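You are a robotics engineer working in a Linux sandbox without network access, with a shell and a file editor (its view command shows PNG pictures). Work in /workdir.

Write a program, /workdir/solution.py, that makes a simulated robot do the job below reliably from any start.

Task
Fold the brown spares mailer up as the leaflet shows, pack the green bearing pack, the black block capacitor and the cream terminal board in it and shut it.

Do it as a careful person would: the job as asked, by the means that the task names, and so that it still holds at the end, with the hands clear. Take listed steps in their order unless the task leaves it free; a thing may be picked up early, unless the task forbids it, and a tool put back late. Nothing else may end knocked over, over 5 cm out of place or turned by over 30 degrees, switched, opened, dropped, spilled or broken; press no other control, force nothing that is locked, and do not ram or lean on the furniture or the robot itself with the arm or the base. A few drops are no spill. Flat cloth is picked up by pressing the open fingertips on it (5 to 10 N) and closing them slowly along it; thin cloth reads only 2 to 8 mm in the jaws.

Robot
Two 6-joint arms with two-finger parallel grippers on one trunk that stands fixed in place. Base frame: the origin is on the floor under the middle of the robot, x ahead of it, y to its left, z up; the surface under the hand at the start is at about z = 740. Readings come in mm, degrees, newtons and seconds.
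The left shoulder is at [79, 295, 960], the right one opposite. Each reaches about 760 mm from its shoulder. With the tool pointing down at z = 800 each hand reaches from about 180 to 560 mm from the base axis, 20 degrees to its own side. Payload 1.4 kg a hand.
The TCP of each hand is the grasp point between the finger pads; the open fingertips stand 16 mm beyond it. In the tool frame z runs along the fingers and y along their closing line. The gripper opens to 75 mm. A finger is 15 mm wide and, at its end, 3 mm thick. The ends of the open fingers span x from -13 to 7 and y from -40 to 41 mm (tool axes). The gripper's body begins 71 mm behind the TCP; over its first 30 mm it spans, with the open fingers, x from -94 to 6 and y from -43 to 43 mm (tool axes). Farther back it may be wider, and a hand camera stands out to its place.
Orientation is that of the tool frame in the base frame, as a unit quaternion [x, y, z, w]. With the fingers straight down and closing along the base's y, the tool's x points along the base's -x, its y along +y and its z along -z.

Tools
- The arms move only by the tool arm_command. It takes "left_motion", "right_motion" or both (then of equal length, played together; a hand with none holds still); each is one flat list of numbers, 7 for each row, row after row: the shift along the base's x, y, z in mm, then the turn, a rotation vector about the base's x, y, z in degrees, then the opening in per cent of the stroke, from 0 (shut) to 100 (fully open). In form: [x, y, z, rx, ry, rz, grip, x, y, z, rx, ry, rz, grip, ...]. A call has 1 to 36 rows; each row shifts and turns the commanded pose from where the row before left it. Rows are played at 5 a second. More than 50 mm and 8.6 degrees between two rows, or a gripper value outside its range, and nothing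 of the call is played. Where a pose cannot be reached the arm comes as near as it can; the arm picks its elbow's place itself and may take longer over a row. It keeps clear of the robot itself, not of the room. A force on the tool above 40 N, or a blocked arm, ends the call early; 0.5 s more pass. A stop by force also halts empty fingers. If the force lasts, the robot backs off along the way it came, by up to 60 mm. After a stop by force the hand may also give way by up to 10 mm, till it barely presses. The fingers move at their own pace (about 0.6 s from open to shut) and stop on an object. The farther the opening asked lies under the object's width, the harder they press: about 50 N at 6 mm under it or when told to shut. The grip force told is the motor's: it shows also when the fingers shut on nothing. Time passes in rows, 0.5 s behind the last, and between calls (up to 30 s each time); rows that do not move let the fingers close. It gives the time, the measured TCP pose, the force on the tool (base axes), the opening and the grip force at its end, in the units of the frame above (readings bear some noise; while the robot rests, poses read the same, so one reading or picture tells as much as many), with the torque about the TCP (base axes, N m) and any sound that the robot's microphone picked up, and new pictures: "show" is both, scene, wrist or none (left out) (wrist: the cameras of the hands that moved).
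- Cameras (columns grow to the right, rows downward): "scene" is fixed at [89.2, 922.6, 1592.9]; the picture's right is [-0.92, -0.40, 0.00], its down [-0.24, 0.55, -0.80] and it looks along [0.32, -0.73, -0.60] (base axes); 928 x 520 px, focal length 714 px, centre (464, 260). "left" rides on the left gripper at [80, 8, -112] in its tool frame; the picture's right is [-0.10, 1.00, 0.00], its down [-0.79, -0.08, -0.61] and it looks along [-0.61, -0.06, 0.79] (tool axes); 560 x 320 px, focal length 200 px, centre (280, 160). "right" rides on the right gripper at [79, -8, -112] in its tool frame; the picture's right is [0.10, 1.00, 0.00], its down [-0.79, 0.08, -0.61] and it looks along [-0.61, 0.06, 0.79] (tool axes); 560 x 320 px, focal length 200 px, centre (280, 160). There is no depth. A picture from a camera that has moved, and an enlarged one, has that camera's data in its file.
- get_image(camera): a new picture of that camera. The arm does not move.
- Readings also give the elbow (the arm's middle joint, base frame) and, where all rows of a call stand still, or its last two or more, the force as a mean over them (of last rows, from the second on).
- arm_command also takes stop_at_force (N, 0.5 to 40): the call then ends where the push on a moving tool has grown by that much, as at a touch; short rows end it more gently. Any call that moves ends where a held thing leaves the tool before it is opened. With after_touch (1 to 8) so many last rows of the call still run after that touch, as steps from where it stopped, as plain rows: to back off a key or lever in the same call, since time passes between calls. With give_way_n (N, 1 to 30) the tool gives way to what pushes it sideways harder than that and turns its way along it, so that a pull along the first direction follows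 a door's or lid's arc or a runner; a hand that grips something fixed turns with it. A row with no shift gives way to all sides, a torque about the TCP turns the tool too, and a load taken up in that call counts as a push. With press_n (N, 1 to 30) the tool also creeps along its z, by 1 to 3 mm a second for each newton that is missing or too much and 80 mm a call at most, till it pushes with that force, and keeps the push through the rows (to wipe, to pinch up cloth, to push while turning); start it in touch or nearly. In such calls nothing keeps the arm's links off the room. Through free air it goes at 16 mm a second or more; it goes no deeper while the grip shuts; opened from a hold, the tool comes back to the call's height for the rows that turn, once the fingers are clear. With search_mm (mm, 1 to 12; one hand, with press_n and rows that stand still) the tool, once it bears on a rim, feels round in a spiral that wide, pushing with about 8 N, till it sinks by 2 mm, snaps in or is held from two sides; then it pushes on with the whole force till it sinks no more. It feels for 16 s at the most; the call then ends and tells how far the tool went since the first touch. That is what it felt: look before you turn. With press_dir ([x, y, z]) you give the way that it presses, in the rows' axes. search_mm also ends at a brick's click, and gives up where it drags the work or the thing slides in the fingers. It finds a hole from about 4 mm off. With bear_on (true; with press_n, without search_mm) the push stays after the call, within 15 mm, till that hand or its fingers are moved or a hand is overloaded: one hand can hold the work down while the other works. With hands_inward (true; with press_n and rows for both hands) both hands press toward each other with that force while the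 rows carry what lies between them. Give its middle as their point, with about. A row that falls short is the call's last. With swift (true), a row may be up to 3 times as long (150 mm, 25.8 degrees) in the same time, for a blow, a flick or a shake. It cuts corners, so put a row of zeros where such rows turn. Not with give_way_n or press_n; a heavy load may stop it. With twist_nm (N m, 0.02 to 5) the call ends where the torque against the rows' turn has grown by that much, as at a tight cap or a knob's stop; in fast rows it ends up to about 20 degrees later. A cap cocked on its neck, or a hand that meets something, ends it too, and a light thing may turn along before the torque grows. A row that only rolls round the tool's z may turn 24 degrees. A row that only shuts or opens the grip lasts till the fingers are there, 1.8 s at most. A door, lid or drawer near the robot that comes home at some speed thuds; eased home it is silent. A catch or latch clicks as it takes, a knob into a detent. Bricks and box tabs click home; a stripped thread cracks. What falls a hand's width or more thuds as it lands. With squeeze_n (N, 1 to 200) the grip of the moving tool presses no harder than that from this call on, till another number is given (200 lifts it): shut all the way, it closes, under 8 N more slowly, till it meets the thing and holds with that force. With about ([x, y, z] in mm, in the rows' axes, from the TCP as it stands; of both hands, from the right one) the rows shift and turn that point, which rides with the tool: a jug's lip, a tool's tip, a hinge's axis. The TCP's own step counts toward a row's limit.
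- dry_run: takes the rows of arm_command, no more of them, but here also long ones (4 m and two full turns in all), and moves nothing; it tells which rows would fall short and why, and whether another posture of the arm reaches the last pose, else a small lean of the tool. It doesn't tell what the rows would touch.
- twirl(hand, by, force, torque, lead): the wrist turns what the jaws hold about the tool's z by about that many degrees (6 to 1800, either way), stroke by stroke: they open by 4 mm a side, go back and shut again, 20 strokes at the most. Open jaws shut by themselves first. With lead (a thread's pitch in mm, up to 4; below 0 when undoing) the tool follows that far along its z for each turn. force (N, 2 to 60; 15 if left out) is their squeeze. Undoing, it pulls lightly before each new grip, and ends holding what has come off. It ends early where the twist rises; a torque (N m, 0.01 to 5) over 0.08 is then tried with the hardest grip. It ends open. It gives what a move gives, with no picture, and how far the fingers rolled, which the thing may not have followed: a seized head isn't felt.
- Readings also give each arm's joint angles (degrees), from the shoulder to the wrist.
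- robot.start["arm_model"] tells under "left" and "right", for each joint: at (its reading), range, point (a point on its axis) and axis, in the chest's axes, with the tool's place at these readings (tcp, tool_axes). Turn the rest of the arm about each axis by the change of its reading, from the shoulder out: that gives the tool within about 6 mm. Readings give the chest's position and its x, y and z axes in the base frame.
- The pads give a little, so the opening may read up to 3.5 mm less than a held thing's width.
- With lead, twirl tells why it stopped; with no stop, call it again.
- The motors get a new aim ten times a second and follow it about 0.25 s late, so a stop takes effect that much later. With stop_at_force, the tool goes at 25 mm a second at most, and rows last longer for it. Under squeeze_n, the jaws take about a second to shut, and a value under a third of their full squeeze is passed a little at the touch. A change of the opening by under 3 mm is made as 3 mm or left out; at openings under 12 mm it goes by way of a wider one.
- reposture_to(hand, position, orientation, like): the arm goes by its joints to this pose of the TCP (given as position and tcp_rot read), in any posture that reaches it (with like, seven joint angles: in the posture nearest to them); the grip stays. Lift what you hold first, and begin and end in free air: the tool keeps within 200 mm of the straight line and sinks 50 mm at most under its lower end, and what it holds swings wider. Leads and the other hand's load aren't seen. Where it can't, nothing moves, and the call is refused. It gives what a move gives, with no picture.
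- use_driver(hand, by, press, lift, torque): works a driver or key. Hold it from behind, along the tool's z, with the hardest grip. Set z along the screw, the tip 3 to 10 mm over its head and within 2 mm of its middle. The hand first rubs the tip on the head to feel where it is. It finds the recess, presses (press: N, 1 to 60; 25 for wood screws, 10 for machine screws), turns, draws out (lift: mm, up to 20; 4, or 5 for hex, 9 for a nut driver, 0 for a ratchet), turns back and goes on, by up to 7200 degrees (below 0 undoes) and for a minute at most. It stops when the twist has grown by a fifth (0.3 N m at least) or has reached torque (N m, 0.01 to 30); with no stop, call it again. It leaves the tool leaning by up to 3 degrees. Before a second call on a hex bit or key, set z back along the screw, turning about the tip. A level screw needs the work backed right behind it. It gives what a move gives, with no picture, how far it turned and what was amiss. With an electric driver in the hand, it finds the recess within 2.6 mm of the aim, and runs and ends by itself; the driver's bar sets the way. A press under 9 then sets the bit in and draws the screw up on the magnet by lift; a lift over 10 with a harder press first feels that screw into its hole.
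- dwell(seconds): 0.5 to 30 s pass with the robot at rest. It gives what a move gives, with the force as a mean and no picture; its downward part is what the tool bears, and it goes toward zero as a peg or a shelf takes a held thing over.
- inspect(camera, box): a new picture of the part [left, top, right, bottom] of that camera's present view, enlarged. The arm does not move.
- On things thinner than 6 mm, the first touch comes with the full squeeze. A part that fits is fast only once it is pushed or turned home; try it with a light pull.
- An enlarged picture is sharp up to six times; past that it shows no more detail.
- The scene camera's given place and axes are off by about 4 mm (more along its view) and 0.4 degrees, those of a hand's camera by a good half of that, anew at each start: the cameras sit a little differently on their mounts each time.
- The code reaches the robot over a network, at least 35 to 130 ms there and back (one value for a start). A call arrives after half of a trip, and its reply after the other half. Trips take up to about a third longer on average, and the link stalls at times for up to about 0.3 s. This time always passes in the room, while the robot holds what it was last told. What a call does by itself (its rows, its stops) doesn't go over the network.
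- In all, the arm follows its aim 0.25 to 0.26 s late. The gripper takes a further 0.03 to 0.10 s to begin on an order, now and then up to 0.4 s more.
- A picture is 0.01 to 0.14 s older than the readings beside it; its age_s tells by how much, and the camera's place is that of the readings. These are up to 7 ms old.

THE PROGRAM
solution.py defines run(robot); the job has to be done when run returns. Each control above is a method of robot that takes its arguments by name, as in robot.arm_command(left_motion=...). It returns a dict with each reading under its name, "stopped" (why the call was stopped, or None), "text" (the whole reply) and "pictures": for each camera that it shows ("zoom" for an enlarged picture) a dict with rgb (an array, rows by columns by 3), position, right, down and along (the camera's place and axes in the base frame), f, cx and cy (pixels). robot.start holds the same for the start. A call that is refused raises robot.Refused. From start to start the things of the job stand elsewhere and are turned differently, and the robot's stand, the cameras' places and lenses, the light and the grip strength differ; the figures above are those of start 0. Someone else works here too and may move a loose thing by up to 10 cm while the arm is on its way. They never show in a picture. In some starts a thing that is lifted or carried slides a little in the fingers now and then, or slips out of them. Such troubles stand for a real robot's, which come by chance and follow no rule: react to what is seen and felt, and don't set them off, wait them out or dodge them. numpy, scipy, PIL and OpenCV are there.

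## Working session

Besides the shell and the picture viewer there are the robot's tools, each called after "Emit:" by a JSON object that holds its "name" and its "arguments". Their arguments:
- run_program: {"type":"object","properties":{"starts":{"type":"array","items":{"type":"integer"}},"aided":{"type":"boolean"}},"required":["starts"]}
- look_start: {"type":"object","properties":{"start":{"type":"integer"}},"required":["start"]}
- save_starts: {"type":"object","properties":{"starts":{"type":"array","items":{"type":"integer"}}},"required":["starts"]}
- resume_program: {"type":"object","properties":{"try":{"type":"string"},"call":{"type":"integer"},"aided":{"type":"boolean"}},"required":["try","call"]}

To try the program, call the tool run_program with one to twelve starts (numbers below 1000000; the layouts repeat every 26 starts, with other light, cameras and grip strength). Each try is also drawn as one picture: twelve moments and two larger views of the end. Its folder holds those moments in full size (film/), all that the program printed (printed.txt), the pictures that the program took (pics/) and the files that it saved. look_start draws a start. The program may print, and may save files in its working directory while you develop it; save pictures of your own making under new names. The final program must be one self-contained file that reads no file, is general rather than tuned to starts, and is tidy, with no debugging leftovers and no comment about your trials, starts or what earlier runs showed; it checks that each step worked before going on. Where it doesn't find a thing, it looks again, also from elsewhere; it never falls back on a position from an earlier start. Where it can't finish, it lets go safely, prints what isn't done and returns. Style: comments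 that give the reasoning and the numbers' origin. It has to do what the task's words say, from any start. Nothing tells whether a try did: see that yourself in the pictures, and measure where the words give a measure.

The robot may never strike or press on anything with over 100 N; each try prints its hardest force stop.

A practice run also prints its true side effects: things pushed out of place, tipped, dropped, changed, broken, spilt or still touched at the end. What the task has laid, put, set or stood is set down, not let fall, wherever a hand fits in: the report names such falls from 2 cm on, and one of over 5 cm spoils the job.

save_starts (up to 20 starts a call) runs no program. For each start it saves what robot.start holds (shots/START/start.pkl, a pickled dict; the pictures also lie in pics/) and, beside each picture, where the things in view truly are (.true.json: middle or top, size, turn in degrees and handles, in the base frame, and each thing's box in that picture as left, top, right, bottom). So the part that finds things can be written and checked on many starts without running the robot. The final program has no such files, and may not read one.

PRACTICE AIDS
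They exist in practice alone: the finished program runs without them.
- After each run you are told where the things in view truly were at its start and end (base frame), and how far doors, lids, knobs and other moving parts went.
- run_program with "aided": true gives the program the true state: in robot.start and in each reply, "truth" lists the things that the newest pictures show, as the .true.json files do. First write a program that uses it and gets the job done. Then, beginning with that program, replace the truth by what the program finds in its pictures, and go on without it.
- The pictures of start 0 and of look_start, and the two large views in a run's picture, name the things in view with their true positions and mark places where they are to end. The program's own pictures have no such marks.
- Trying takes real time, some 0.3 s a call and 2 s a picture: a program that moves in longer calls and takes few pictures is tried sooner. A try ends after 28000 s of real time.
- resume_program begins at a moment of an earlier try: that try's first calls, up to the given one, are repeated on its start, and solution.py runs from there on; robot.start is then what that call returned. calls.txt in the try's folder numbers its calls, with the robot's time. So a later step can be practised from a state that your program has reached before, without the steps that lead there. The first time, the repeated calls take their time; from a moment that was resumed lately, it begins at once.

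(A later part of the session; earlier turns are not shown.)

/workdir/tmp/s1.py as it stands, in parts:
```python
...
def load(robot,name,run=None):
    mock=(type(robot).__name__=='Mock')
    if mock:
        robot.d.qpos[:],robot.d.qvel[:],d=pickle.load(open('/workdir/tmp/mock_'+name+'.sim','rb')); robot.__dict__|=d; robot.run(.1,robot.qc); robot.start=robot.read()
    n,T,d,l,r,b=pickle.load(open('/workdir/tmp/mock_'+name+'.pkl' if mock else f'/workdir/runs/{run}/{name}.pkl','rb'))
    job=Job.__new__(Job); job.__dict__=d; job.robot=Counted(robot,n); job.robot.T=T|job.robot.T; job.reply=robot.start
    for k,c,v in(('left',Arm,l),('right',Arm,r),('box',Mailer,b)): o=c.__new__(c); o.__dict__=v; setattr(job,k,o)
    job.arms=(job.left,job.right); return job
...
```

```bash
cd /workdir; cat src/m_job.py
```

```text
# -------------------------------------------------------------------------------------- the job

# Places on the right half of the flat blank's rim that a fingertip can push, with the bearing of
# the inward normal there.
RIM = [(40, -114.3, 90), (75, -114.3, 90), (137.3, -80, 180), (165, -53.3, 90), (190, -52, 90),
       (209, 0, 180), (212, 30, 180), (212, -30, 180), (165, 53.3, 270), (190, 52, 270),
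       (137.3, 80, 180), (125.8, 182, 180), (105, 207.7, 251), (72.3, 245, 180), (30, 276, 270)]
CENTROID = 47j      # of the die-cut's area; points in the plane are complex numbers here
GYRATION = 135.0    # the mean lever of the table's friction about it


def heading(angle):
    return np.exp(1j * np.radians(angle))


def pushes():
    """Contact, inward normal, pole and turn of each push tried. While the fingertip sticks to the
    rim, friction's ellipsoidal limit surface makes the blank turn about a pole fixed in it."""
    found = []
    for x, y, bearing in RIM + [(-x, y, 180 - bearing) for x, y, bearing in RIM]:
        for slant in (-20, 0, 20):
            contact, force = complex(x, y), heading(bearing + slant)
            rate = (np.conj(contact - CENTROID) * force).imag / GYRATION ** 2
            pole = CENTROID + 1j * force / rate
            found += [(contact, heading(bearing), pole, np.sign(rate) * length / abs(contact - pole))
                      for length in (8, 16, 30, 50, 80, 120, 170)]
    contact, normal, pole, angle = np.array(found).T
    return contact, normal, pole, angle.real


class Job(Rig):
    def rest(self, arm, gap=None):
        """Queue the way to where this hand waits, high beside the mailer, its camera on it."""
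        arm.swing(np.array([250, -arm.side * 215, TABLE + 200]),
                  attitude([0.1, arm.side * 0.1, -1], [-1, -arm.side * 0.9, 0]), gap)

    def lift(self, arm, height=90):
        """Queue the way straight up to this height over the table."""
        arm.to(by=Z * max(0, TABLE + height - arm.pose(arm.wanted)[0][2]), speed=200)

    # ---- bringing the blank in front of the robot

    def ranked_pushes(self, goal):
        """The pushes in the order of their worth, looking three pushes ahead."""
        contact, _, pole, angle = pushes()
        feet = np.array([complex(*arm.points[0][:2]) for arm in self.arms])
        centre, yaw = np.array([complex(*self.box.centre)]), np.array([heading(self.box.yaw)])
        start = centre + yaw * CENTROID
        first, total = np.arange(len(pole))[None], 0
        for weight in (1, 1.5, 2):
            centre, yaw = centre[:, None], yaw[:, None]
            path = [centre + yaw * (pole + (contact - pole) * np.exp(1j * angle * part))
                    for part in (0, 0.5, 1)]
            centre, yaw = centre + yaw * pole * (1 - np.exp(1j * angle)), yaw * np.exp(1j * angle)
            middle = centre + yaw * CENTROID
            span = np.abs(np.array(path)[..., None] - feet)
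            fine = ((np.real(path).min(0) > self.edge + 15)
                    & ((span.max(0) < 570) & (span.min(0) > 230)).any(-1)
                    & (middle.real > min(self.edge + 80, start.real))
                    & (middle.real < max(self.edge + 190, start.real))
                    & (np.abs(middle.imag) < max(70, np.abs(start.imag))))
            off = middle - goal - heading(-90) * CENTROID
            cost = np.sqrt(off.real ** 2 + 0.3 * off.imag ** 2 + (150 * np.angle(yaw * 1j)) ** 2)
            total = np.where(fine, total + weight * np.maximum(cost, 4), np.inf).ravel()
            best = np.argsort(total)[:3000 if weight == 2 else 250]
            first, total = np.broadcast_to(first, fine.shape).ravel()[best, None], total[best, None]
            centre, yaw = centre.ravel()[best], yaw.ravel()[best]
        return list(dict.fromkeys(first[np.isfinite(total)]))

    def push_blank(self, goal):
        """One push at the rim, with the shut fingertips sliding on the table."""
        centre, yaw = complex(*self.box.centre), heading(self.box.yaw)
        for index in self.ranked_pushes(goal)[:40]:
            contact, normal, pole, angle = (column[index] for column in pushes())
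            track = [contact - 18 * normal] + [pole + (contact - 4 * normal - pole) * np.exp(1j * a)
                                               for a in np.linspace(0, angle, 5)]
            track = [np.array([p.real, p.imag, TABLE]) for p in centre + yaw * np.array(track)]
            for lean in (5, 15, 25, 35):
                for arm in sorted(self.arms, key=lambda a: np.linalg.norm(a.points[0] - track[3])):
                    out = unit((track[3] - arm.points[0]) * [1, 1, 0])
                    axes = attitude(out * sin(lean) - Z * cos(lean), -out)
                    if all(arm.reaches(p, axes) for p in (track[0] + 60 * Z, track[0], track[3],
                                                         track[5], track[5] + 90 * Z)):
                        print('   push',arm.name,contact,lean,'-> %.0f %.0f %.0f'%((q:=centre+yaw*pole*(1-np.exp(1j*angle))).real,q.imag,self.box.yaw+np.degrees(angle)))
                        return self.slide_tip(arm, [p + lowest(axes) * Z for p in track], axes)
        raise Stuck("no hand reaches a rim of the blank to push it into place")

    def slide_tip(self, arm, track, axes):
        self.rest(self.other(arm))
        if arm.pose(arm.wanted)[0][2] > TABLE + 150:
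            self.meet()
        arm.swing(track[0] + 60 * Z, axes, gap=0).to(track[0] + 8 * Z)
        self.settle(arm, 3)
        arm.to(track[0], speed=40).to(push=-6 * Z)
        for a, b in zip(track, track[1:]):
            arm.to(b, push=-6 * Z + 5 * unit(b - a), speed=70)
        arm.wait(1).to(push=-4 * Z).to(by=3 * Z - 3 * unit(track[-1] - track[-2]))
        self.lift(arm)
        self.play()

    def place_blank(self):
        """Turn the front wall toward the robot, where both hands reach all of the mailer."""
        goal = complex(403, 0)
        for _ in range(25):
            off = complex(*self.box.centre) - goal
            if abs(off.real) < 8 and abs(off.imag) < 22 and abs(wrap(self.box.yaw + 90)) < 5:
                return
            self.push_blank(goal)
            self.look()
        raise Stuck("the blank could not be pushed into place")

    # ---- folding

    def prise(self, arm, crease, out, width, least=0, top=34, squeeze=13, force=20):
        """Start a flap that lies flat on the table, so that a fingertip fits under it.

        The open jaws straddle it: one fingertip bears on the card behind the crease, the other
        stands on the table at the flap's rim. They close gently, and a quick roll about the first
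        carries the rim up by friction. At 34 degrees the crease keeps some 15.
        """
        f = self.box.frame(arm)
        behind = OPEN - width - 7
        pivot = f.at(*crease, CARD) - behind * f.way(*out)
        out, ahead = f.way(*out), f.way(out[1], out[0], 0)

        def across(roll):
            return out * cos(roll) + Z * sin(roll)

        def pose(roll, gap, lean):
            axes = attitude(across(roll - 90) * cos(lean) + ahead * sin(lean), -ahead)
            return pivot + 5 * sin(lean) * Z + across(roll) * gap / 2, axes

        def bearing(roll, gap):
            """20 N down, borne by the inner fingertip."""
            return np.r_[-force * Z, np.cross(across(roll) * gap / 2, force * Z)]

        lean = next((lean for lean in range(least, 41, 5)
                     if arm.reaches(*pose(top, 65, lean)) and arm.reaches(*pose(-3, OPEN, lean))), 40)
        print('lean', lean)
        p, axes = pose(-3, OPEN, lean)
        arm.swing(p + 50 * Z - 20 * ahead, axes, OPEN).to(p + 8 * Z, speed=80)
        self.settle(arm)
        arm.to(p, speed=30).to(push=-4 * Z).to(push=bearing(-3, 0.4 * OPEN))
        self.play()
        arm.to(gap=61, push=bearing(-3, 0.7 * OPEN)).wait(3)
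        self.play(squeeze_n=squeeze)
        print('gap', arm.opening, 'miss', arm.miss())
        for roll in np.linspace(0, top, 7)[1:]:
            gap = np.sqrt(width ** 2 - (behind * sin(roll)) ** 2) + behind * cos(roll)
            arm.to(*pose(roll, gap, lean), gap=45, push=bearing(roll, gap))
        arm.wait(1)
        self.look('rolled')
        print('gap', arm.opening)
        arm.wait(2, OPEN).to().to(by=5 * out + 15 * Z).to(p + 60 * Z - 20 * ahead, axes)
        self.play(squeeze_n=200)

    def press(self, arm, p, axes, force=14):
        """Queue the shut fingertips down on the card at p, to hold it."""
        p = p + lowest(axes) * Z
        arm.swing(p + 75 * Z, axes, 0).to(p + 6 * Z).to(p, speed=30).to(push=-force * Z)

    def hold(self, holder, x, y, along, camera):
        f = self.box.frame(holder)
        self.press(holder, f.at(x, y, CARD), f.aim(along, camera))

    def release(self, arm):
        """Queue both hands away from the mailer, the holding one last."""
        holder = self.other(arm)
        self.lift(arm, 130)
        self.meet()
        self.rest(arm)
        holder.to().back(90)
        self.rest(holder)

    def slip_under(self, arm, entry, inside, axes, hover=3, drag=1.5):
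        """Slide the shut fingertips under a prised flap, from `entry` on the table to `inside`.

        A tilted finger that is pushed along the table digs in, so it feels the table first and
        then keeps 3 to 5 mm above it.
        """
        level = lowest(axes) * Z
        arm.swing(entry + level + 55 * Z, axes, 0).to(entry + level + 7 * Z)
        self.settle(arm, 2.5)
        arm.to(entry + level - Z, speed=40).to(push=-4 * Z)
        self.play()
        felt = arm.pose()[0][2] + 0.7 - TABLE      # 4 N bend the arm by 0.7 mm unseen
        print('felt', felt - level[2])
        if felt > level[2] - 5:                    # else the entry lies beyond the table's edge
            level = felt * Z
        arm.to(entry + level + hover * Z)
        self.settle(arm, 1.2)
        print('hover miss', arm.miss())
        arm.to(inside + level + (hover + np.linalg.norm(inside - entry) / 20) * Z, speed=50, push=drag * unit(inside - entry))
        self.look('under')
        print('under miss', arm.miss())

    def crease_back(self, arm, top=142, hold=18):
        f = self.box.frame(arm)

        def pose(angle, radius, x, rise, bearing, off=6):
            p = f.at(x, WALL + radius * cos(angle) + off * sin(angle),
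                     CARD / 2 + radius * sin(angle) - off * cos(angle))
            return p, f.aim((-cos(rise) * cos(bearing), cos(rise) * sin(bearing), -sin(rise)), -Y)

        self.slip_under(arm, f.at(137, 160, 0), f.at(92, 156, 0), pose(0, 0, 0, 35, 26)[1])
        for stop in ((14, 99, 92, 31, 24), (28, 98, 92, 27, 18), (42, 97, 92, 24, 12), (56, 96, 92, 22, 6), (70, 95, 92, 22, 0)):
            arm.to(*pose(*stop), push=2 * f.way(0, -sin(stop[0]), cos(stop[0])))
        self.look('lift')
        arm.to(*pose(45, 92, 96, 24, 5)).to(*pose(28, 86, 100, 25, 8)).to(*pose(14, 78, 100, 27, 10))
        self.look('down')
        arm.to(*pose(15, 76, 62, 27, 10))
        self.look('in')
        for stop in ((30, 74, 62, 25, 6), (48, 73, 64, 23, 0), (66, 72, 66, 22, -5), (84, 70, 66, 22, -8), (88, 42, 66, 22, -8)):
            arm.to(*pose(*stop), push=2 * f.way(0, -sin(stop[0]), cos(stop[0])))
        self.look('lift')
        for angle in np.linspace(100, top, 5):
            arm.to(*pose(angle, 42, 66, 24, 0), push=angle / 30 * f.way(0, -sin(angle), cos(angle)))
        self.insist(arm, hold)
        for angle in np.linspace(top, 68, 5)[1:]:
            arm.to(*pose(angle, 40, 66, 22, 0))
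        arm.to(by=f.way(85, 0, 15))

    def crease_front(self, arm, top=140, hold=18, x=40):
        f = self.box.frame(arm)

        def axes(angle):
            return f.aim((-np.interp(angle, [30, 100], [0.2, 0.7]), np.interp(angle, [20, 75], [0.52, 0.85]), -1), X)

        def arc(angle, radius=44, off=5):
            return f.at(x, -WALL - radius * cos(angle) - off * sin(angle),
                        CARD / 2 + radius * sin(angle) - off * cos(angle))

        self.slip_under(arm, f.at(x, -121, 0), f.at(x, -112, 0), axes(0), 1.5, 0)
        for angle, y, z in ((20, -111.5, 9), (32, -107.5, 20), (45, -99, 31), (60, -86, 41), (75, -73, 47), (90, -61, 49)):
            push = (2.2 + angle / 35) * f.way(0, sin(angle), cos(angle)) + max(0, 1.5 - angle / 50) * f.way(0, cos(angle), -sin(angle))
            arm.to(f.at(x, y, z), axes(angle), push=push, speed=60)
        self.probe(arm, angle, True)
        for angle in np.linspace(102, top, 4):
            arm.to(arc(angle, 46), axes(angle), push=5 * f.way(0, sin(angle), cos(angle)))
        self.insist(arm, hold)
        for angle in np.linspace(top, 70, 5)[1:]:
            arm.to(arc(angle))

    def insist(self, arm, seconds):
        """Push harder till the fingertips are where they are wanted, and stay: a crease that is
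        held takes more set."""
        self.play()
        for _ in range(3):
            way = unit(arm.push[:3])
            short = arm.miss() @ way
            print('short', short, 'push', arm.push[:3])
            if short < 2.5:
                break
            arm.to(push=arm.push[:3] + way * min(3, 0.3 * short))
            self.play()
        self.look('flat')
        self.take(self.robot.dwell(seconds=seconds))

    def walls(self):
        arm, holder = self.right, self.left
        self.prise(arm, (45, -WALL), -Y, 57.8, squeeze=13, force=18)
        self.look('prised')
        self.prise(arm, (WING, 174), X, 48.8, top=30, squeeze=12, force=15)
        self.look('prised'); save(self, 'prised')
        self.back_wall(); save(self, 'back')
        self.front_wall()

    def back_wall(self):
        self.hold(self.left, 10, -3, (-0.15, 0.85, -1), X)
        self.crease_back(self.right)
        self.release(self.right)
        self.look('back done')

    def front_wall(self):
        self.hold(self.left, 25, 12, (-0.7, 0.16, -1), X)
        self.crease_front(self.right)
        self.release(self.right)
        self.look('front done')

    def hold_inside(self, holder):
        self.hold(holder, 28, -12, (-0.3, 0.55, -1), -Y)

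    def fold_ear(self, arm, end, top=155, hold=4):
        f = self.box.frame(arm)
        bearing = 10
        axes = f.aim((-cos(20) * cos(bearing), cos(20) * sin(bearing), -sin(20)), -Y)

        def arc(angle, radius=38, off=8):
            return f.at(EAR + radius * cos(angle) + off * sin(angle),
                        end * (WALL - radius * sin(angle) + off * cos(angle)), 22)

        start = arc(-32, 44)
        arm.swing(start + f.way(45, 0, 35), axes, 0).to(start + f.way(35, 0, 0))
        self.settle(arm, 3)
        arm.to(start)
        for angle in np.linspace(0, top, 9):
            arm.to(arc(angle), push=angle / 150 * f.way(-sin(angle), -end * cos(angle), 0))
        self.insist(arm, hold)
        for angle in (130, 105, 80):
            arm.to(arc(angle))
        arm.to(by=f.way(60, 0, 10))
        self.look('ear off')

    def ears(self, arm):
        holder = self.other(arm)
        self.hold_inside(holder)
        self.fold_ear(arm, 1)
        self.fold_ear(arm, -1)
        self.release(arm)
        self.look('ears')

    def roll_side(self, arm, y=-8, radius=36):
        f = self.box.frame(arm)

        def ray(angle):
            return f.way(cos(angle), 0, sin(angle))

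        def tilted(tilt):
            lean = np.interp(tilt, [15, 55], [26, 18])
            return f.aim((-sin(tilt) * cos(lean), sin(lean), -cos(tilt) * cos(lean)), -Y)

        def contact(outer, inner):
            """Where the fingertip's face bears on the inner wall. While the wall is flatter than the finger, its rim rides on the finger."""
            way = outer + inner
            steep, rest = max(way, 42), INNER_END - INNER - radius
            return (f.at(OUTER, y, CARD / 2) + (TOP - OUTER) * ray(outer) + (INNER - TOP) * ray(outer + inner / 3)
                    + (radius + rest) * ray(way) - rest * ray(steep) + 3.5 * ray(steep - 90))

        def jaws(p, tilt, gap, force, couple=0):
            axes = tilted(tilt)
            middle = p + gap / 2 * ray(-tilt)
            moment = np.cross(p - middle, force) + couple * np.cross(ray(0), ray(90))
            arm.to(middle, axes, gap, speed=70, push=np.r_[force, moment])

        self.slip_under(arm, f.at(220, y, 0), f.at(195, y, 0), tilted(55), 1.5)
        for outer, inner, gap in ((10, 20, 0), (20, 22, 0), (30, 24, 20), (40, 26, 45), (52, 28, 68), (66, 30, 70), (78, 34, 70)):
            jaws(contact(outer, inner), 56, gap, (1 + outer / 100) * ray(outer + inner / 2 + 90))
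        self.probe(arm, 'raised', [arm.name])
        for outer, inner, x, z, inward, down in ((81, 52, 104, 32, 1.6, 1.8), (82, 70, 99, 31, 1.2, 3), (83, 86, 96, 30, 0.8, 4), (83, 102, 95, 29, 0.5, 5), (84, 118, 94, 28, 0.5, 6),
                                          (85, 134, 93, 26, 1.5, 7), (86, 150, 92, 24, 2.5, 8), (88, 162, 91, 21, 3, 9)):
            p = contact(outer, inner)
            span = p - f.at(x, y, z)
            gap = np.linalg.norm(span)
            jaws(p, np.degrees(np.arcsin(span[2] / gap)), gap, inward * ray(180) - down * Z)
            if inner in (70, 102, 134): self.probe(arm, f'roll {inner}', [arm.name])
        self.probe(arm, 'rolled', True)
        arm.to(f.at(85, y, 16), tilted(0), gap=0, push=-9 * Z + 3 * ray(180)).wait(4)
        self.play(squeeze_n=45)
        print('opening', arm.opening)
        self.probe(arm, 'pinched', True)
        arm.to(push=-3 * Z).wait(2, 30).to().back(75)
        self.play(squeeze_n=200)

    def prise_side(self, arm, least=0, top=45):
        self.prise(arm, (INNER, -3), X, INNER_END - INNER, least, top, squeeze=14, force=16)
        self.rest(arm)
        self.look('prised')

    def side(self, arm):
        holder = self.other(arm)
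        self.hold_inside(holder)
        self.roll_side(arm)
        self.release(arm)
        self.look('side')
```

```bash
cd /workdir; cat mock/sim.py mock/go.py mock/tr.py mock/view.py; cat tmp/A_ears; ls runs/039_start18; cat runs/039_start18/printed.txt | cut -c1-220
```

```text
# my own rough physics stand-in (development only): checks paths for reach, collisions and jams
import mujoco,numpy as np,pickle,cv2,sys
from scipy.spatial.transform import Rotation as Rot
from scipy.spatial import ConvexHull
exec(open('/workdir/exp/base.py').read().split('class Rig')[0]); exec(open('/workdir/exp/kin.py').read())
CAL18={'left':([0.15,1.34,-0.84,-4.78,1.45,-2.22],[-22.5,-1.44,5.5]),'right':([-0.84,-0.01,0.63,1.57,0.31,0.26],[5.5,4.16,0.71])}
S=lambda v:' '.join('%.6g'%x for x in np.ravel(v))
def box(x0,x1,y0,y1): return [(x0,y0),(x1,y0),(x1,y1),(x0,y1)]
def panels():
    P={'base':(None,None,None,0,[box(-79.2,79.2,-56.5,56.5)]+[box(s*79.2,s*84,a,b) for s in(1,-1) for a,b in((-56.5,-41.4),(-17.8,17.8),(41.4,56.5))]+[box(s*84,s*88.4,-56.5,56.5) for s in(1,-1)]),
       'front wall':('base',(0,-56.5),(-1,0),170,[box(-85,85,-114.3,-56.5)]),'back wall':('base',(0,56.5),(1,0),170,[box(-85,85,56.5,114.5)]),
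       'lid':('back wall',(0,114.5),(1,0),154,[box(-77,77,114.5,224)]),'tuck':('lid',(0,224),(1,0),145,[[(-72.3,224),(72.3,224),(72.3,254),(65.9,269.6),(50.3,276),(-50.3,276),(-65.9,269.6),(-72.3,254)]])}
    for s,n in((1,'right '),(-1,'left ')):
        m=lambda L,t=1:[(s*x,t*y) for x,y in L]
        ear=[(85,60),(133.3,60),(137.3,64),(137.3,96.4),(112.5,110.4),(85,112.4)]
        P[n+'front ear']=('front wall',(s*85,-80),(0,-s),52,[m(ear,-1)]); P[n+'back ear']=('back wall',(s*85,80),(0,-s),52,[m(ear)])
        P[n+'outer wall']=('base',(s*88.4,0),(0,-s),116,[m(box(88.4,146.3,-57.9,57.9))]); P[n+'wall top']=(n+'outer wall',(s*146.3,0),(0,-s),106,[m(box(146.3,153.1,-54,54))])
        P[n+'inner wall']=(n+'wall top',(s*153.1,0),(0,-s),108,[m([(153.1,-54),(209,-50.8),(209,50.8),(153.1,54)])]+[m([(209,19),(212,21),(212,38.5),(209,40.5)],t) for t in(1,-1)])
        P[n+'lid wing']=('lid',(s*77,170),(0,-s),100,[m([(77,117.3),(85,118.8),(93,122.5),(101,128.5),(109,138),(125.8,163.5),(125.8,200.5),(77,217.5)])])
    return P
SEC=[(16,-8,2.5),(-15,-32,7),(-43,-61,19),(-53,-95,23),(-64,-95,24)]
class Refused(Exception): pass
class Mock:
    Refused=Refused
    def __init__(s,blank=(400,0,-90),edge=335,items=(),cal=CAL18,start=18,K=1.1,mu=.85,angles={},mt=.9):
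        st=pickle.load(open(f'/workdir/shots/{start}/start.pkl','rb')); s.cal=cal; s.edge=edge; s.K={h:Kin(st,h) for h in cal}; s.P=panels(); s.V={}; A=[]
        def mesh(name,V,ex,mass=0):
            V=np.array(V,float)/1000; s.V[name]=V; A.append(f'<mesh name="{name}" vertex="{S(V)}"/>'); return f'<geom name="{name}" type="mesh" mesh="{name}" mass="{mass}" {ex}/>'
        def blk(x,y,z): return [(a,b,c) for a in x for b in y for c in z]
        def cyl(a,b,r):
            a,b=np.array(a,float),np.array(b,float); Q=tool(b-a,[.3,.9,.1]); return [e+r*(Q[:,0]*np.cos(t)+Q[:,1]*np.sin(t)) for e in(a,b) for t in np.arange(10)*np.pi/5]
        X=mesh('table',blk((edge,1000),(-800,800),(715,740)),f'friction="{mt}" contype="1" conaffinity="30"')
        X+=mesh('stand',blk((-60,170),(-450,450),(800,870)),'contype="32" conaffinity="14"')
        def panel(n):
            par,pv,ax,L,G=s.P[n]; x=f'<body name="{n}"'+(f' pos="{S([blank[0]/1e3,blank[1]/1e3,.7415])}" euler="0 0 {blank[2]}"><freejoint name="base"/>' if not par else f'><joint name="{n}" pos="{S([pv[0]/1e3,pv[1]/1e3,0])}" axis="{S([*ax,0])}" range="-100 172" stiffness="{K*L/1e3}" damping="{L*4e-5}" armature="2e-5"/>')
            for i,g in enumerate(G): x+=mesh(f'{n}#{i}',[(a,b,z) for a,b in g for z in(-1.5,1.5)],'friction=".5" contype="2" conaffinity="31"',ConvexHull(g).volume*5e-7)
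            return x+''.join(panel(c) for c in s.P if s.P[c][0]==n)+'</body>'
        X+=panel('base'); s.items=[]
        for n,sz,(x,y,yaw) in items:
            s.items.append((n,sz)); X+=f'<body name="{n}" pos="{S([x/1e3,y/1e3,.743+sz[2]/2e3])}" euler="0 0 {yaw}"><freejoint/>'+mesh(n,blk(*[(-v/2,v/2) for v in sz]),'friction=".6" contype="16" conaffinity="31"',.05)+'</body>'
        act=''
        for h,bit in(('left',4),('right',8)):
            k=s.K[h]; ex=f'friction="{mu}" contype="{bit}" conaffinity="{31-bit}"'; T=lambda V:[k.p0+k.R0@v for v in np.array(V,float)]; pt=k.pt; w=k.p0+k.R0@[-44.5,0,-166]
            geo=[[],[cyl(pt[1],pt[2],32)],[cyl(pt[2],pt[3],30)],[cyl(pt[3]-k.ax[3]*38,pt[3]+k.ax[3]*38,34),cyl(pt[3]+(pt[4]-w),pt[4],25),cyl(w+unit(pt[4]-w)*32,w+unit(pt[4]-w)*95,30)],[cyl(w+k.R0[:,2]*20,w-k.R0[:,2]*28,30)],
                 [T(blk((-97,4),(-40,40),(-88,-64))),T(cyl((-44.5,0,-88),(-44.5,0,-145),29)),T(blk((-17,72),(-5,5),(-126,-116))),T([(83+a,b,-118+c) for a,c in((16,0),(-16,0),(0,16),(0,-16)) for b in(-20,20)])]]
            for j in range(6):
                X+=f'<body name="{h}{j}" gravcomp="1"'+(f' pos="{S(np.array(cal[h][1])/1e3)}"' if j==0 else '')+f'><inertial pos="{S(pt[min(j+1,5)]/1e3)}" mass=".3" diaginertia=".001 .001 .001"/><joint name="{h}{j}" pos="{S(pt[j]/1e3)}" axis="{S(k.ax[j])}" damping="{[9,9,7,1.2,1,.8][j]}" armature=".02" frictionloss="{[.42,1.9,1.05,.15,.13,.12][j]}" solimpfriction=".999 .9999 .001" solreffriction=".004 1"/>'
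                X+=''.join(mesh(f'{h} {["","upper","fore","wrist","motor","body"][j]}#{i}' if j<5 else f'{h} {["body","motor5","stalk","camera"][i]}',g,ex) for i,g in enumerate(geo[j]))
                act+=f'<position joint="{h}{j}" kp="{[80,80,80,10,10,10][j]}"/>'
            for f in(1,-1):
                X+=f'<body gravcomp="1"><inertial pos="{S(k.p0/1e3)}" mass=".03" diaginertia="1e-5 1e-5 1e-5"/><joint name="{h}f{f}" type="slide" axis="{S(k.R0[:,1]*f)}" range="0 .0375" armature="1" damping="150"/>'
                for i in range(4): X+=mesh(f'{h} {"tip" if i==0 else "finger"}#{f}{i}',T([(x,f*y,z) for z,xb,t in SEC[i:i+2] for x in(5,xb) for y in(0,t)]),ex)
                X+='</body>'
            X+='</body>'*6; act+=f'<position joint="{h}f1" kp="30000" forcerange="-100 100"/>'
        ex=''.join(f'<exclude body1="{a} outer wall" body2="{b} wall"/>' for a in('left','right') for b in('front','back'))
        eq=''.join(f'<joint joint1="{h}f1" joint2="{h}f-1" solref=".004 1"/>' for h in cal)
        s.m=m=mujoco.MjModel.from_xml_string(f'<mujoco><option timestep=".002" integrator="implicitfast" cone="elliptic" impratio="20"/><default><geom solref=".004 1" solimp=".99 .999 .001"/></default><asset>{"".join(A)}</asset><worldbody>{X}</worldbody><equality>{eq}</equality><actuator>{act}</actuator></mujoco>')
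        s.d=d=mujoco.MjData(m); s.H=[n for n in s.P if n!='base']; s.hq=np.array([m.joint(n).qposadr[0] for n in s.H]); s.aq={h:m.joint(h+'0').qposadr[0] for h in cal}
        s.hj=np.array([m.joint(n).id for n in s.H]); s.M=np.array([s.P[n][3]*K/1e3 for n in s.H]); s.rest=np.array([angles.get(n,0.) for n in s.H],float); s.hi=s.rest/.57+12; s.lo=s.rest-12; s.crept=s.rest*.1; d.qpos[s.hq]=np.radians(s.rest)
        s.qc={h:s.K[h].q0.copy() for h in cal}; s.cmd={h:s.K[h].fk(s.qc[h]) for h in cal}; s.g={h:75. for h in cal}; s.gs=dict(s.g); s.sq={h:50 for h in cal}
        for h in cal: d.qpos[s.aq[h]:s.aq[h]+6]=np.radians(cal[h][0]); d.qpos[s.aq[h]+6:s.aq[h]+8]=.0375
        s.trace=None; s.film=[]; s.hits={}; s.n=0; s.run(.3,s.qc); s.start=dict(st)|s.read()
    def run(s,T,q1):
        m,d=s.m,s.d; q0=dict(s.qc); n=int(round(T/.02)); f=np.zeros(6)
        for i in range(1,n+1):
            for a,h in enumerate(('left','right')):
                d.ctrl[7*a:7*a+6]=np.radians(q0[h]+(q1[h]-q0[h])*i/n+s.cal[h][0]-s.K[h].q0+[0,.25,-.05,.15,0,0])
                s.gs[h]+=np.clip(s.g[h]-s.gs[h],-2.5,2.5); d.ctrl[7*a+6]=(s.gs[h]-(3 if s.gs[h]==0 else 0))/2e3; m.actuator_forcerange[7*a+6]=[-2*min(50,s.sq[h]),100]
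            t=np.degrees(d.qpos[s.hq]); up=np.maximum(0,t-s.hi); dn=np.maximum(0,s.lo-t); cr=np.where(np.abs(t-s.rest)>12,np.maximum(0,.2*np.abs(t-s.rest)-s.crept),0)*.02/7; s.crept+=cr
            s.rest+=.57*(up-dn)+np.sign(t-s.rest)*cr; s.hi+=up-dn; s.lo=np.where(dn>0,s.lo-dn,np.where(up+cr>0,np.minimum(s.rest-12,t),s.lo)); m.qpos_spring[s.hq]=np.radians(s.rest); m.jnt_stiffness[s.hj]=s.M*(1+s.hi/1000)/np.radians(np.maximum(np.maximum(18,7+.43*s.hi),np.abs(t-s.rest)))
            mujoco.mj_step(m,d,10)
            if i%2==0:
                F={}
                for c in range(d.ncon):
                    a,b=sorted(m.geom(int(g)).name.split('#')[0] for g in d.contact[c].geom)
                    if any(x.split()[-1] in('tip','finger','body','motor','motor5','stalk','camera','wrist','fore','upper') for x in(a,b)): mujoco.mj_contactForce(m,d,c,f); F[a,b]=F.get((a,b),0)+f[0]
                for k,v in F.items(): s.hits[k]=max(s.hits.get(k,0),v)
        if s.trace:
            h=s.trace; a=s.aq[h]; p,R=s.K[h].fk(np.degrees(d.qpos[a:a+6])+s.K[h].q0); b=d.body('base'); B=b.xmat.reshape(3,3)
            print('    f%d'%len(s.film),B.T@(p+R[:,2]*16+s.cal[h][1]-b.xpos*1e3)+[0,0,1.5],' '.join(f'{a}/{b} {v:.0f}' for (a,b),v in F.items()).replace('right ','R').replace('left ','L'))
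        s.qc=dict(q1); s.film.append((s.n,d.qpos.copy()))
    def read(s):
        d=s.d; r={'t':d.time,'stopped':None,'text':'t: 0'}
        for h in s.K:
            a=s.aq[h]; q=np.degrees(d.qpos[a:a+6])+s.K[h].q0-s.cal[h][0]; p,R=s.K[h].fk(q)
            r|={h+'_position':p.round(1),h+'_tcp_rot':Rot.from_matrix(R).as_quat(),h+'_joint angles':np.insert(q,2,0).round(1),h+'_finger_gap':round(d.qpos[a+6]*2e3,1),h+'_wrist_force':np.zeros(3),h+'_grip_force':abs(d.actuator_force[6+7*(h=='right')])/2}
        def body(n): b=d.body(n); R=b.xmat.reshape(3,3); return {'centre':b.xpos*1e3,'yaw':np.degrees(np.arctan2(R[1,0],R[0,0])),'tilt':np.degrees(np.arccos(min(1,R[2,2])))}
        r['truth']=[{'name':'brown spares mailer'}|body('base')]+[{'name':'brown spares mailer '+n,'now':np.degrees(d.qpos[i])} for n,i in zip(s.H,s.hq)]+[{'name':n,'size':sz}|body(n) for n,sz in s.items]
        return r
    def arm_command(s,left_motion=None,right_motion=None,squeeze_n=None,**k):
        M={h:np.reshape(v,(-1,7)) for h,v in(('left',left_motion),('right',right_motion)) if v is not None}; s.n+=1
        for h,v in M.items():
            if len(v)>36 or np.linalg.norm(v[:,:3],axis=1).max()>50 or np.linalg.norm(v[:,3:6],axis=1).max()>8.6: raise Refused('row too long')
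            if squeeze_n: s.sq[h]=squeeze_n
        for i in range(len(next(iter(M.values())))):
            q=dict(s.qc)
            for h,v in M.items():
                s.cmd[h]=(s.cmd[h][0]+v[i,:3],rv(v[i,3:6])@s.cmd[h][1]); q[h],e=s.K[h].ik(*s.cmd[h],q[h]); s.g[h]=v[i,6]*.75
                if e>1: print('MOCK: row short',h,e)
            s.run(.2,q)
        s.run(.5,s.qc); return s.read()
    def dwell(s,seconds): s.n+=1; s.run(seconds,s.qc); return s.read()
    def get_image(s,**k): s.n+=1; return s.read()
    def report(s):
        o=', '.join(f"{a}/{b} {v:.0f}".replace('right ','R').replace('left ','L') for (a,b),v in sorted(s.hits.items()) if v>.25); s.hits={}; return o
    def draw(s,qpos,eye,at,W=400,H=300,f=620):
        d=mujoco.MjData(s.m); d.qpos[:]=qpos; mujoco.mj_kinematics(s.m,d); al=unit(np.subtract(at,eye)); rt=unit(np.cross(al,[0,0,1.])); C=np.c_[rt,np.cross(al,rt),al]
        im=np.full((H,W,3),200,'u1'); Z=np.zeros((H,W),'f4'); uu,vv=np.meshgrid((np.arange(W)-W/2)/f,(np.arange(H)-H/2)/f)
        for n,V in s.V.items():
            b=s.m.geom(n).bodyid[0]; X=((V@d.xmat[b].reshape(3,3).T+d.xpos[b])*1e3)
            if n=='table': X[:,1]=np.clip(X[:,1],at[1]-300,at[1]+300); X[:,0]=np.clip(X[:,0],0,at[0]+300)
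            X=(X-eye)@C
            if X[:,2].min()<40 or any(w in n for w in('upper','fore','wrist','motor','stand')): continue
            col=np.array((90,110,60) if n=='table' else (110,160,210) if n.split('#')[0] in s.P else (170,110,110) if n[:5]=='left ' else (120,120,170) if n[:5]=='right' else (60,220,60)); h=ConvexHull(X); uv=X[:,:2]/X[:,2:]*f+[W/2,H/2]
            for t,e in zip(h.simplices,h.equations):
                if e[3]<=0: continue
                k=np.zeros((H,W),'u1'); cv2.fillConvexPoly(k,np.round(uv[t]*16).astype('i4'),1,8,4); k=np.nonzero(k); z=np.minimum(-(e[0]*uu[k]+e[1]*vv[k]+e[2])/e[3],1/X[t,2].min()); w=z>Z[k]; k=(k[0][w],k[1][w]); Z[k]=z[w]; im[k]=col*(.7+.4*(e[:3]@unit([-.4,-.7,-.5])))
        return im
    def sheet(s,idx,eye,at,name='/workdir/tmp/m.png',cols=3):
        I=[cv2.putText(s.draw(s.film[i][1],np.array(eye,float),at),f'{i} c{s.film[i][0]}',(3,14),0,.5,(0,0,0)) for i in idx]; I+=[I[0]*0]*(-len(I)%cols)
        cv2.imwrite(name,np.vstack([np.hstack(I[i:i+cols]) for i in range(0,len(I),cols)]))
# go.py "Mock args" [film indices] [eye] : run solution.py on my mock
import sys,time,traceback
exec(open('/workdir/mock/sim.py').read())
G={}; exec(compile(open(sys.argv[2] if len(sys.argv)>2 else '/workdir/solution.py').read(),'solution.py','exec'),G)
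m=eval('Mock('+sys.argv[1]+')'); t=time.time()
try: G['run'](m)
except Exception: print(''.join(traceback.format_exc().splitlines(True)[-7:]))
print('wall %.0f s, film %d'%(time.time()-t,len(m.film))); pickle.dump(m.film,open('/workdir/tmp/film.pkl','wb')); open('/workdir/tmp/args','w').write(sys.argv[1])
# tr.py hand first last : fingertip in the blank's frame, from the saved film
import sys
exec(open('/workdir/mock/sim.py').read())
m=eval('Mock('+open('/workdir/tmp/args').read()+')'); film=pickle.load(open('/workdir/tmp/film.pkl','rb')); h=sys.argv[1]; d=m.d
for i in eval(sys.argv[2]):
    d.qpos[:]=film[i][1]; mujoco.mj_forward(m.m,d); a=m.aq[h]; p,R=m.K[h].fk(np.degrees(d.qpos[a:a+6])+m.K[h].q0); b=d.body('base'); B=b.xmat.reshape(3,3); C={}
    for c in d.contact:
        n=sorted(m.m.geom(int(g)).name.split('#')[0].replace('right ','R').replace('left ','L') for g in c.geom)
        if any(x[1:] in('tip','finger','body','camera','stalk','motor','motor5','wrist') and x[0]==h[0].upper() for x in n): C['/'.join(n)]=(B.T@(c.pos-b.xpos)*1e3).round().astype(int)
    print(i,B.T@(p+R[:,2]*16+m.cal[h][1]-b.xpos*1e3)+[0,0,1.5],'gap%.0f'%(d.qpos[a+6]*2e3),' '.join('%s%.0f'%(''.join(w[0] for w in n.split()).upper(),np.degrees(d.qpos[m.m.joint(n).qposadr[0]])) for n in sys.argv[3].split(',')),' '.join(f'{k}{v}' for k,v in C.items()))
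# view.py "indices" "eye offset" 
import sys
exec(open('/workdir/mock/sim.py').read())
m=eval('Mock('+open('/workdir/tmp/args').read()+')'); m.film=pickle.load(open('/workdir/tmp/film.pkl','rb')); idx=list(eval(sys.argv[1]))
at=m.film[idx[0]][1][:3]*1e3+[0,0,50]; m.sheet(idx,at+(eval(sys.argv[2]) if len(sys.argv)>2 else (-450,-300,380)),at,cols=min(3,len(idx)))
blank=(416,-4,-85),edge=330,angles={'front wall':76,'back wall':68,'lid':-3,'right lid wing':18,**{s+e:84 for s in('left ','right ') for e in('front ear','back ear')},'left inner wall':9,'right inner wall':9}
calls.txt
film
film.png
pics
printed.txt
s1.pkl
solution.py
z136.png
z138.png
z140.png
z142.png
z144.png
z147.png
z150.png
z153.png
felt -1.9297305688199122
hover miss [ 1.  -1.2 -0.1]
[under] c136 t261 box(417,-2,-86,tilt0) BW65 FW76 LBE85 LFE84 RBE88 RFE84 RIW13 ROW2 RWT2
under miss [ 1.  -1.6 -0.8]
[raised] c138 t264 box(417,-2,-86,tilt0) RFE87 RIW20 RLW19 ROW82 RWT8
      r tip [104.7  -8.8  73.8] miss [ 4.1  0.9 -3.2] F [-0.2  0.2 -0.1] read [-2.6 -5.2  3.5] dq [-0.5  0.1  0.3 -0.3  0.8  0.4]
[roll 70] c140 t266 box(417,-2,-86,tilt0) RBE106 RFE120 RIW24 ROW97 RWT13
      r tip [ 83.3 -11.7  54.2] miss [-2.6  3.7  4. ] F [-2.9  1.3 -3.3] read [-1.6  3.1  2.5] dq [ 0.3 -0.2 -0.1 -1.4 -0.3  0.2]
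[roll 102] c142 t268 box(417,-2,-86,tilt0) FW72 RBE117 RFE128 RIW27 ROW100 RWT52
      r tip [ 75.1 -10.8  46. ] miss [-0.5  2.9  1.3] F [-0.5  0.6 -5. ] read [-1.1  0.3 -0.1] dq [-0.1  0.1  0.  -1.  -0.3  0. ]
[roll 134] c144 t269 box(417,-2,-86,tilt0) FW70 RBE120 RFE132 RIW49 ROW101 RWT46
      r tip [66.3 -9.6 47.3] miss [  8.7   1.7 -12.1] F [ -3.7   3.6 -15.2] read [-2.2  1.8 -7.1] dq [ 0.1  1.2  0.4 -0.8  3.2 -0.6]
[rolled] c147 t270 box(417,-2,-86,tilt0) FW68 RIW50
      r tip [68.3 -7.4 51.2] miss [ 10.9  -0.5 -25.3] F [ -9.5   7.5 -25.5] read [ -9.4   9.1 -26.4] dq [ 0.7  3.   0.8 -2.3  4.8 -0.9]
opening 15.0
[pinched] c150 t273 box(417,-1,-86,tilt0) 
      r tip [67.7 -7.7 53.6] miss [ 17.3  -0.3 -37.6] F [ -5.7  11.2 -32.9] read [ -9.7  12.5 -32.9] dq [-0.4  5.   2.4 -5.8  3.8  0. ]
[side] c153 t280 box(417,-2,-86,tilt0) RBE88 RFE84 RIW26 ROW58 RWT24
CHECKPOINT s1 call 153
```

```bash
cd /workdir; cat zm.py m.py; ls start0/pics; python3 - <<'E'
import json
d=json.load(open('shots/18/pics/000_scene.true.json'))
for t in (d if isinstance(d,list) else d.get('things',d)): print(t)
E
```

```text
#!/usr/bin/env python3
# zm.py run cols crop(l,t,r,b as fractions) numbers... -> tmp/m.png
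import sys,cv2,numpy as np,glob
run=glob.glob(f'/workdir/runs/{int(sys.argv[1]):03d}_*')[0]; cols=int(sys.argv[2]); l,t,r,b=eval(sys.argv[3]); C=[]
for n in sys.argv[4:]:
    i=cv2.imread(f'{run}/z{int(n):03d}.png'); h,w=i.shape[:2]; c=i[int(h*t):int(h*b),int(w*l):int(w*r)]; k=1320/cols/c.shape[1]
    c=(255*(cv2.resize(c,None,fx=k,fy=k,interpolation=cv2.INTER_CUBIC)/255.)**.7).astype('u1'); C.append(cv2.putText(c,n,(3,18),0,.6,(0,255,255),2))
C+=[C[0]*0]*(-len(C)%cols); cv2.imwrite('/workdir/tmp/m.png',np.vstack([np.hstack(C[i:i+cols]) for i in range(0,len(C),cols)]))
#!/usr/bin/env python3
# montage: m.py out cols width files...
import sys
from PIL import Image, ImageDraw
out,cols,w=sys.argv[1],int(sys.argv[2]),int(sys.argv[3]); F=sys.argv[4:]
h=w*520//928
W=Image.new('RGB',(cols*w,((len(F)+cols-1)//cols)*h))
for i,f in enumerate(F):
    im=Image.open(f).convert('RGB'); im.thumbnail((w,h)) if im.width>w else None
    if im.width<w*.9: im=im.resize((w,w*im.height//im.width))
    ImageDraw.Draw(im).text((3,3),f.split('/')[-1],fill=(255,255,0))
    W.paste(im,((i%cols)*w,(i//cols)*h))
W.save(out)
000_left.json
000_left.png
000_right.json
000_right.png
000_scene.json
000_scene.png
{'name': 'brown spares mailer', 'centre': [469.0, -72.0, 741.0], 'size': [176.0, 113.0, 3.0], 'yaw': -87.0, 'tilt': 0, 'foot_top_z': [740.0, 743.0], 'box': [435, 264, 514, 338]}
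{'name': 'green bearing pack', 'centre': [523.0, 262.0, 749.0], 'size': [50.0, 50.0, 18.0], 'yaw': -70.0, 'tilt': 0, 'foot_top_z': [740.0, 758.0], 'box': [469, 183, 499, 205]}
{'name': 'brown spares mailer inside', 'top': [473.0, -72.0, 743.0], 'size': [132.0, 86.0], 'yaw': -87.0}
{'name': 'black block capacitor', 'centre': [696.0, 104.0, 750.0], 'size': [47.0, 42.0, 21.0], 'yaw': 13.0, 'tilt': 0, 'foot_top_z': [740.0, 761.0], 'box': [564, 222, 594, 243]}
{'name': 'cream terminal board', 'centre': [407.0, -386.0, 751.0], 'size': [56.0, 36.0, 23.0], 'yaw': -152.0, 'tilt': 0, 'foot_top_z': [740.0, 763.0], 'box': [419, 435, 469, 481]}
{'name': 'brown spares mailer right front ear', 'centre': [391.0, -186.0, 741.0], 'handles': [[395.0, -205.0, 741.0]], 'moves': 'turns', 'axis': [-1.0, -0.05, 0.0], 'pivot': [387.0, -161.0, 741.0], 'now': -0.0, 'shut_open': [90.0, 0.0], 'box': [410, 336, 445, 363]}
{'name': 'brown spares mailer front wall', 'centre': [384.0, -76.0, 741.0], 'moves': 'turns', 'axis': [-0.05, 1.0, 0.0], 'pivot': [413.0, -75.0, 741.0], 'now': 0.0, 'shut_open': [90.0, 0.0], 'box': [405, 270, 444, 340]}
{'name': 'brown spares mailer right outer wall', 'centre': [475.0, -189.0, 741.0], 'moves': 'turns', 'axis': [-1.0, -0.05, 0.0], 'pivot': [474.0, -160.0, 741.0], 'now': -0.0, 'shut_open': [90.0, 0.0], 'box': [444, 331, 521, 365]}
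{'name': 'brown spares mailer left front ear', 'centre': [380.0, 33.0, 741.0], 'handles': [[383.0, 53.0, 741.0]], 'moves': 'turns', 'axis': [1.0, 0.05, 0.0], 'pivot': [379.0, 8.0, 741.0], 'now': -0.0, 'shut_open': [90.0, 0.0], 'box': [406, 253, 434, 272]}
{'name': 'brown spares mailer right wall top', 'centre': [477.0, -222.0, 741.0], 'moves': 'turns', 'axis': [-1.0, -0.05, 0.0], 'pivot': [476.0, -218.0, 741.0], 'now': 0.0, 'shut_open': [90.0, 0.0], 'box': [450, 357, 519, 367]}
{'name': 'brown spares mailer right inner wall', 'centre': [478.0, -254.0, 741.0], 'handles': [[479.0, -274.0, 741.0]], 'moves': 'turns', 'axis': [-1.0, -0.05, 0.0], 'pivot': [477.0, -225.0, 741.0], 'now': 0.0, 'shut_open': [90.0, 0.0], 'box': [450, 361, 525, 398]}
{'name': 'brown spares mailer left outer wall', 'centre': [463.0, 45.0, 741.0], 'moves': 'turns', 'axis': [1.0, 0.05, 0.0], 'pivot': [465.0, 16.0, 741.0], 'now': -0.0, 'shut_open': [90.0, 0.0], 'box': [433, 246, 496, 269]}
{'name': 'brown spares mailer right back ear', 'centre': [559.0, -178.0, 741.0], 'handles': [[556.0, -197.0, 741.0]], 'moves': 'turns', 'axis': [-1.0, -0.05, 0.0], 'pivot': [560.0, -153.0, 741.0], 'now': 0.0, 'shut_open': [90.0, 0.0], 'box': [515, 327, 549, 354]}
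{'name': 'brown spares mailer back wall', 'centre': [555.0, -68.0, 741.0], 'moves': 'turns', 'axis': [0.05, -1.0, 0.0], 'pivot': [526.0, -69.0, 741.0], 'now': -0.0, 'shut_open': [90.0, 0.0], 'box': [496, 263, 548, 331]}
{'name': 'brown spares mailer left wall top', 'centre': [462.0, 78.0, 741.0], 'moves': 'turns', 'axis': [1.0, 0.05, 0.0], 'pivot': [462.0, 74.0, 741.0], 'now': 0.0, 'shut_open': [90.0, 0.0], 'box': [435, 244, 489, 250]}
{'name': 'brown spares mailer left inner wall', 'centre': [460.0, 109.0, 741.0], 'handles': [[459.0, 130.0, 741.0]], 'moves': 'turns', 'axis': [1.0, 0.05, 0.0], 'pivot': [462.0, 81.0, 741.0], 'now': 0.0, 'shut_open': [90.0, 0.0], 'box': [434, 228, 489, 248]}
```

```bash
cd /workdir; ./zm.py 39 3 "(0,0,1,1)" 138 140 142 144; cp tmp/m.png tmp/m1.png; ./zm.py 39 2 "(0,0,1,1)" 136 153; cp tmp/m.png tmp/m2.png
```

```text
(no output)
```

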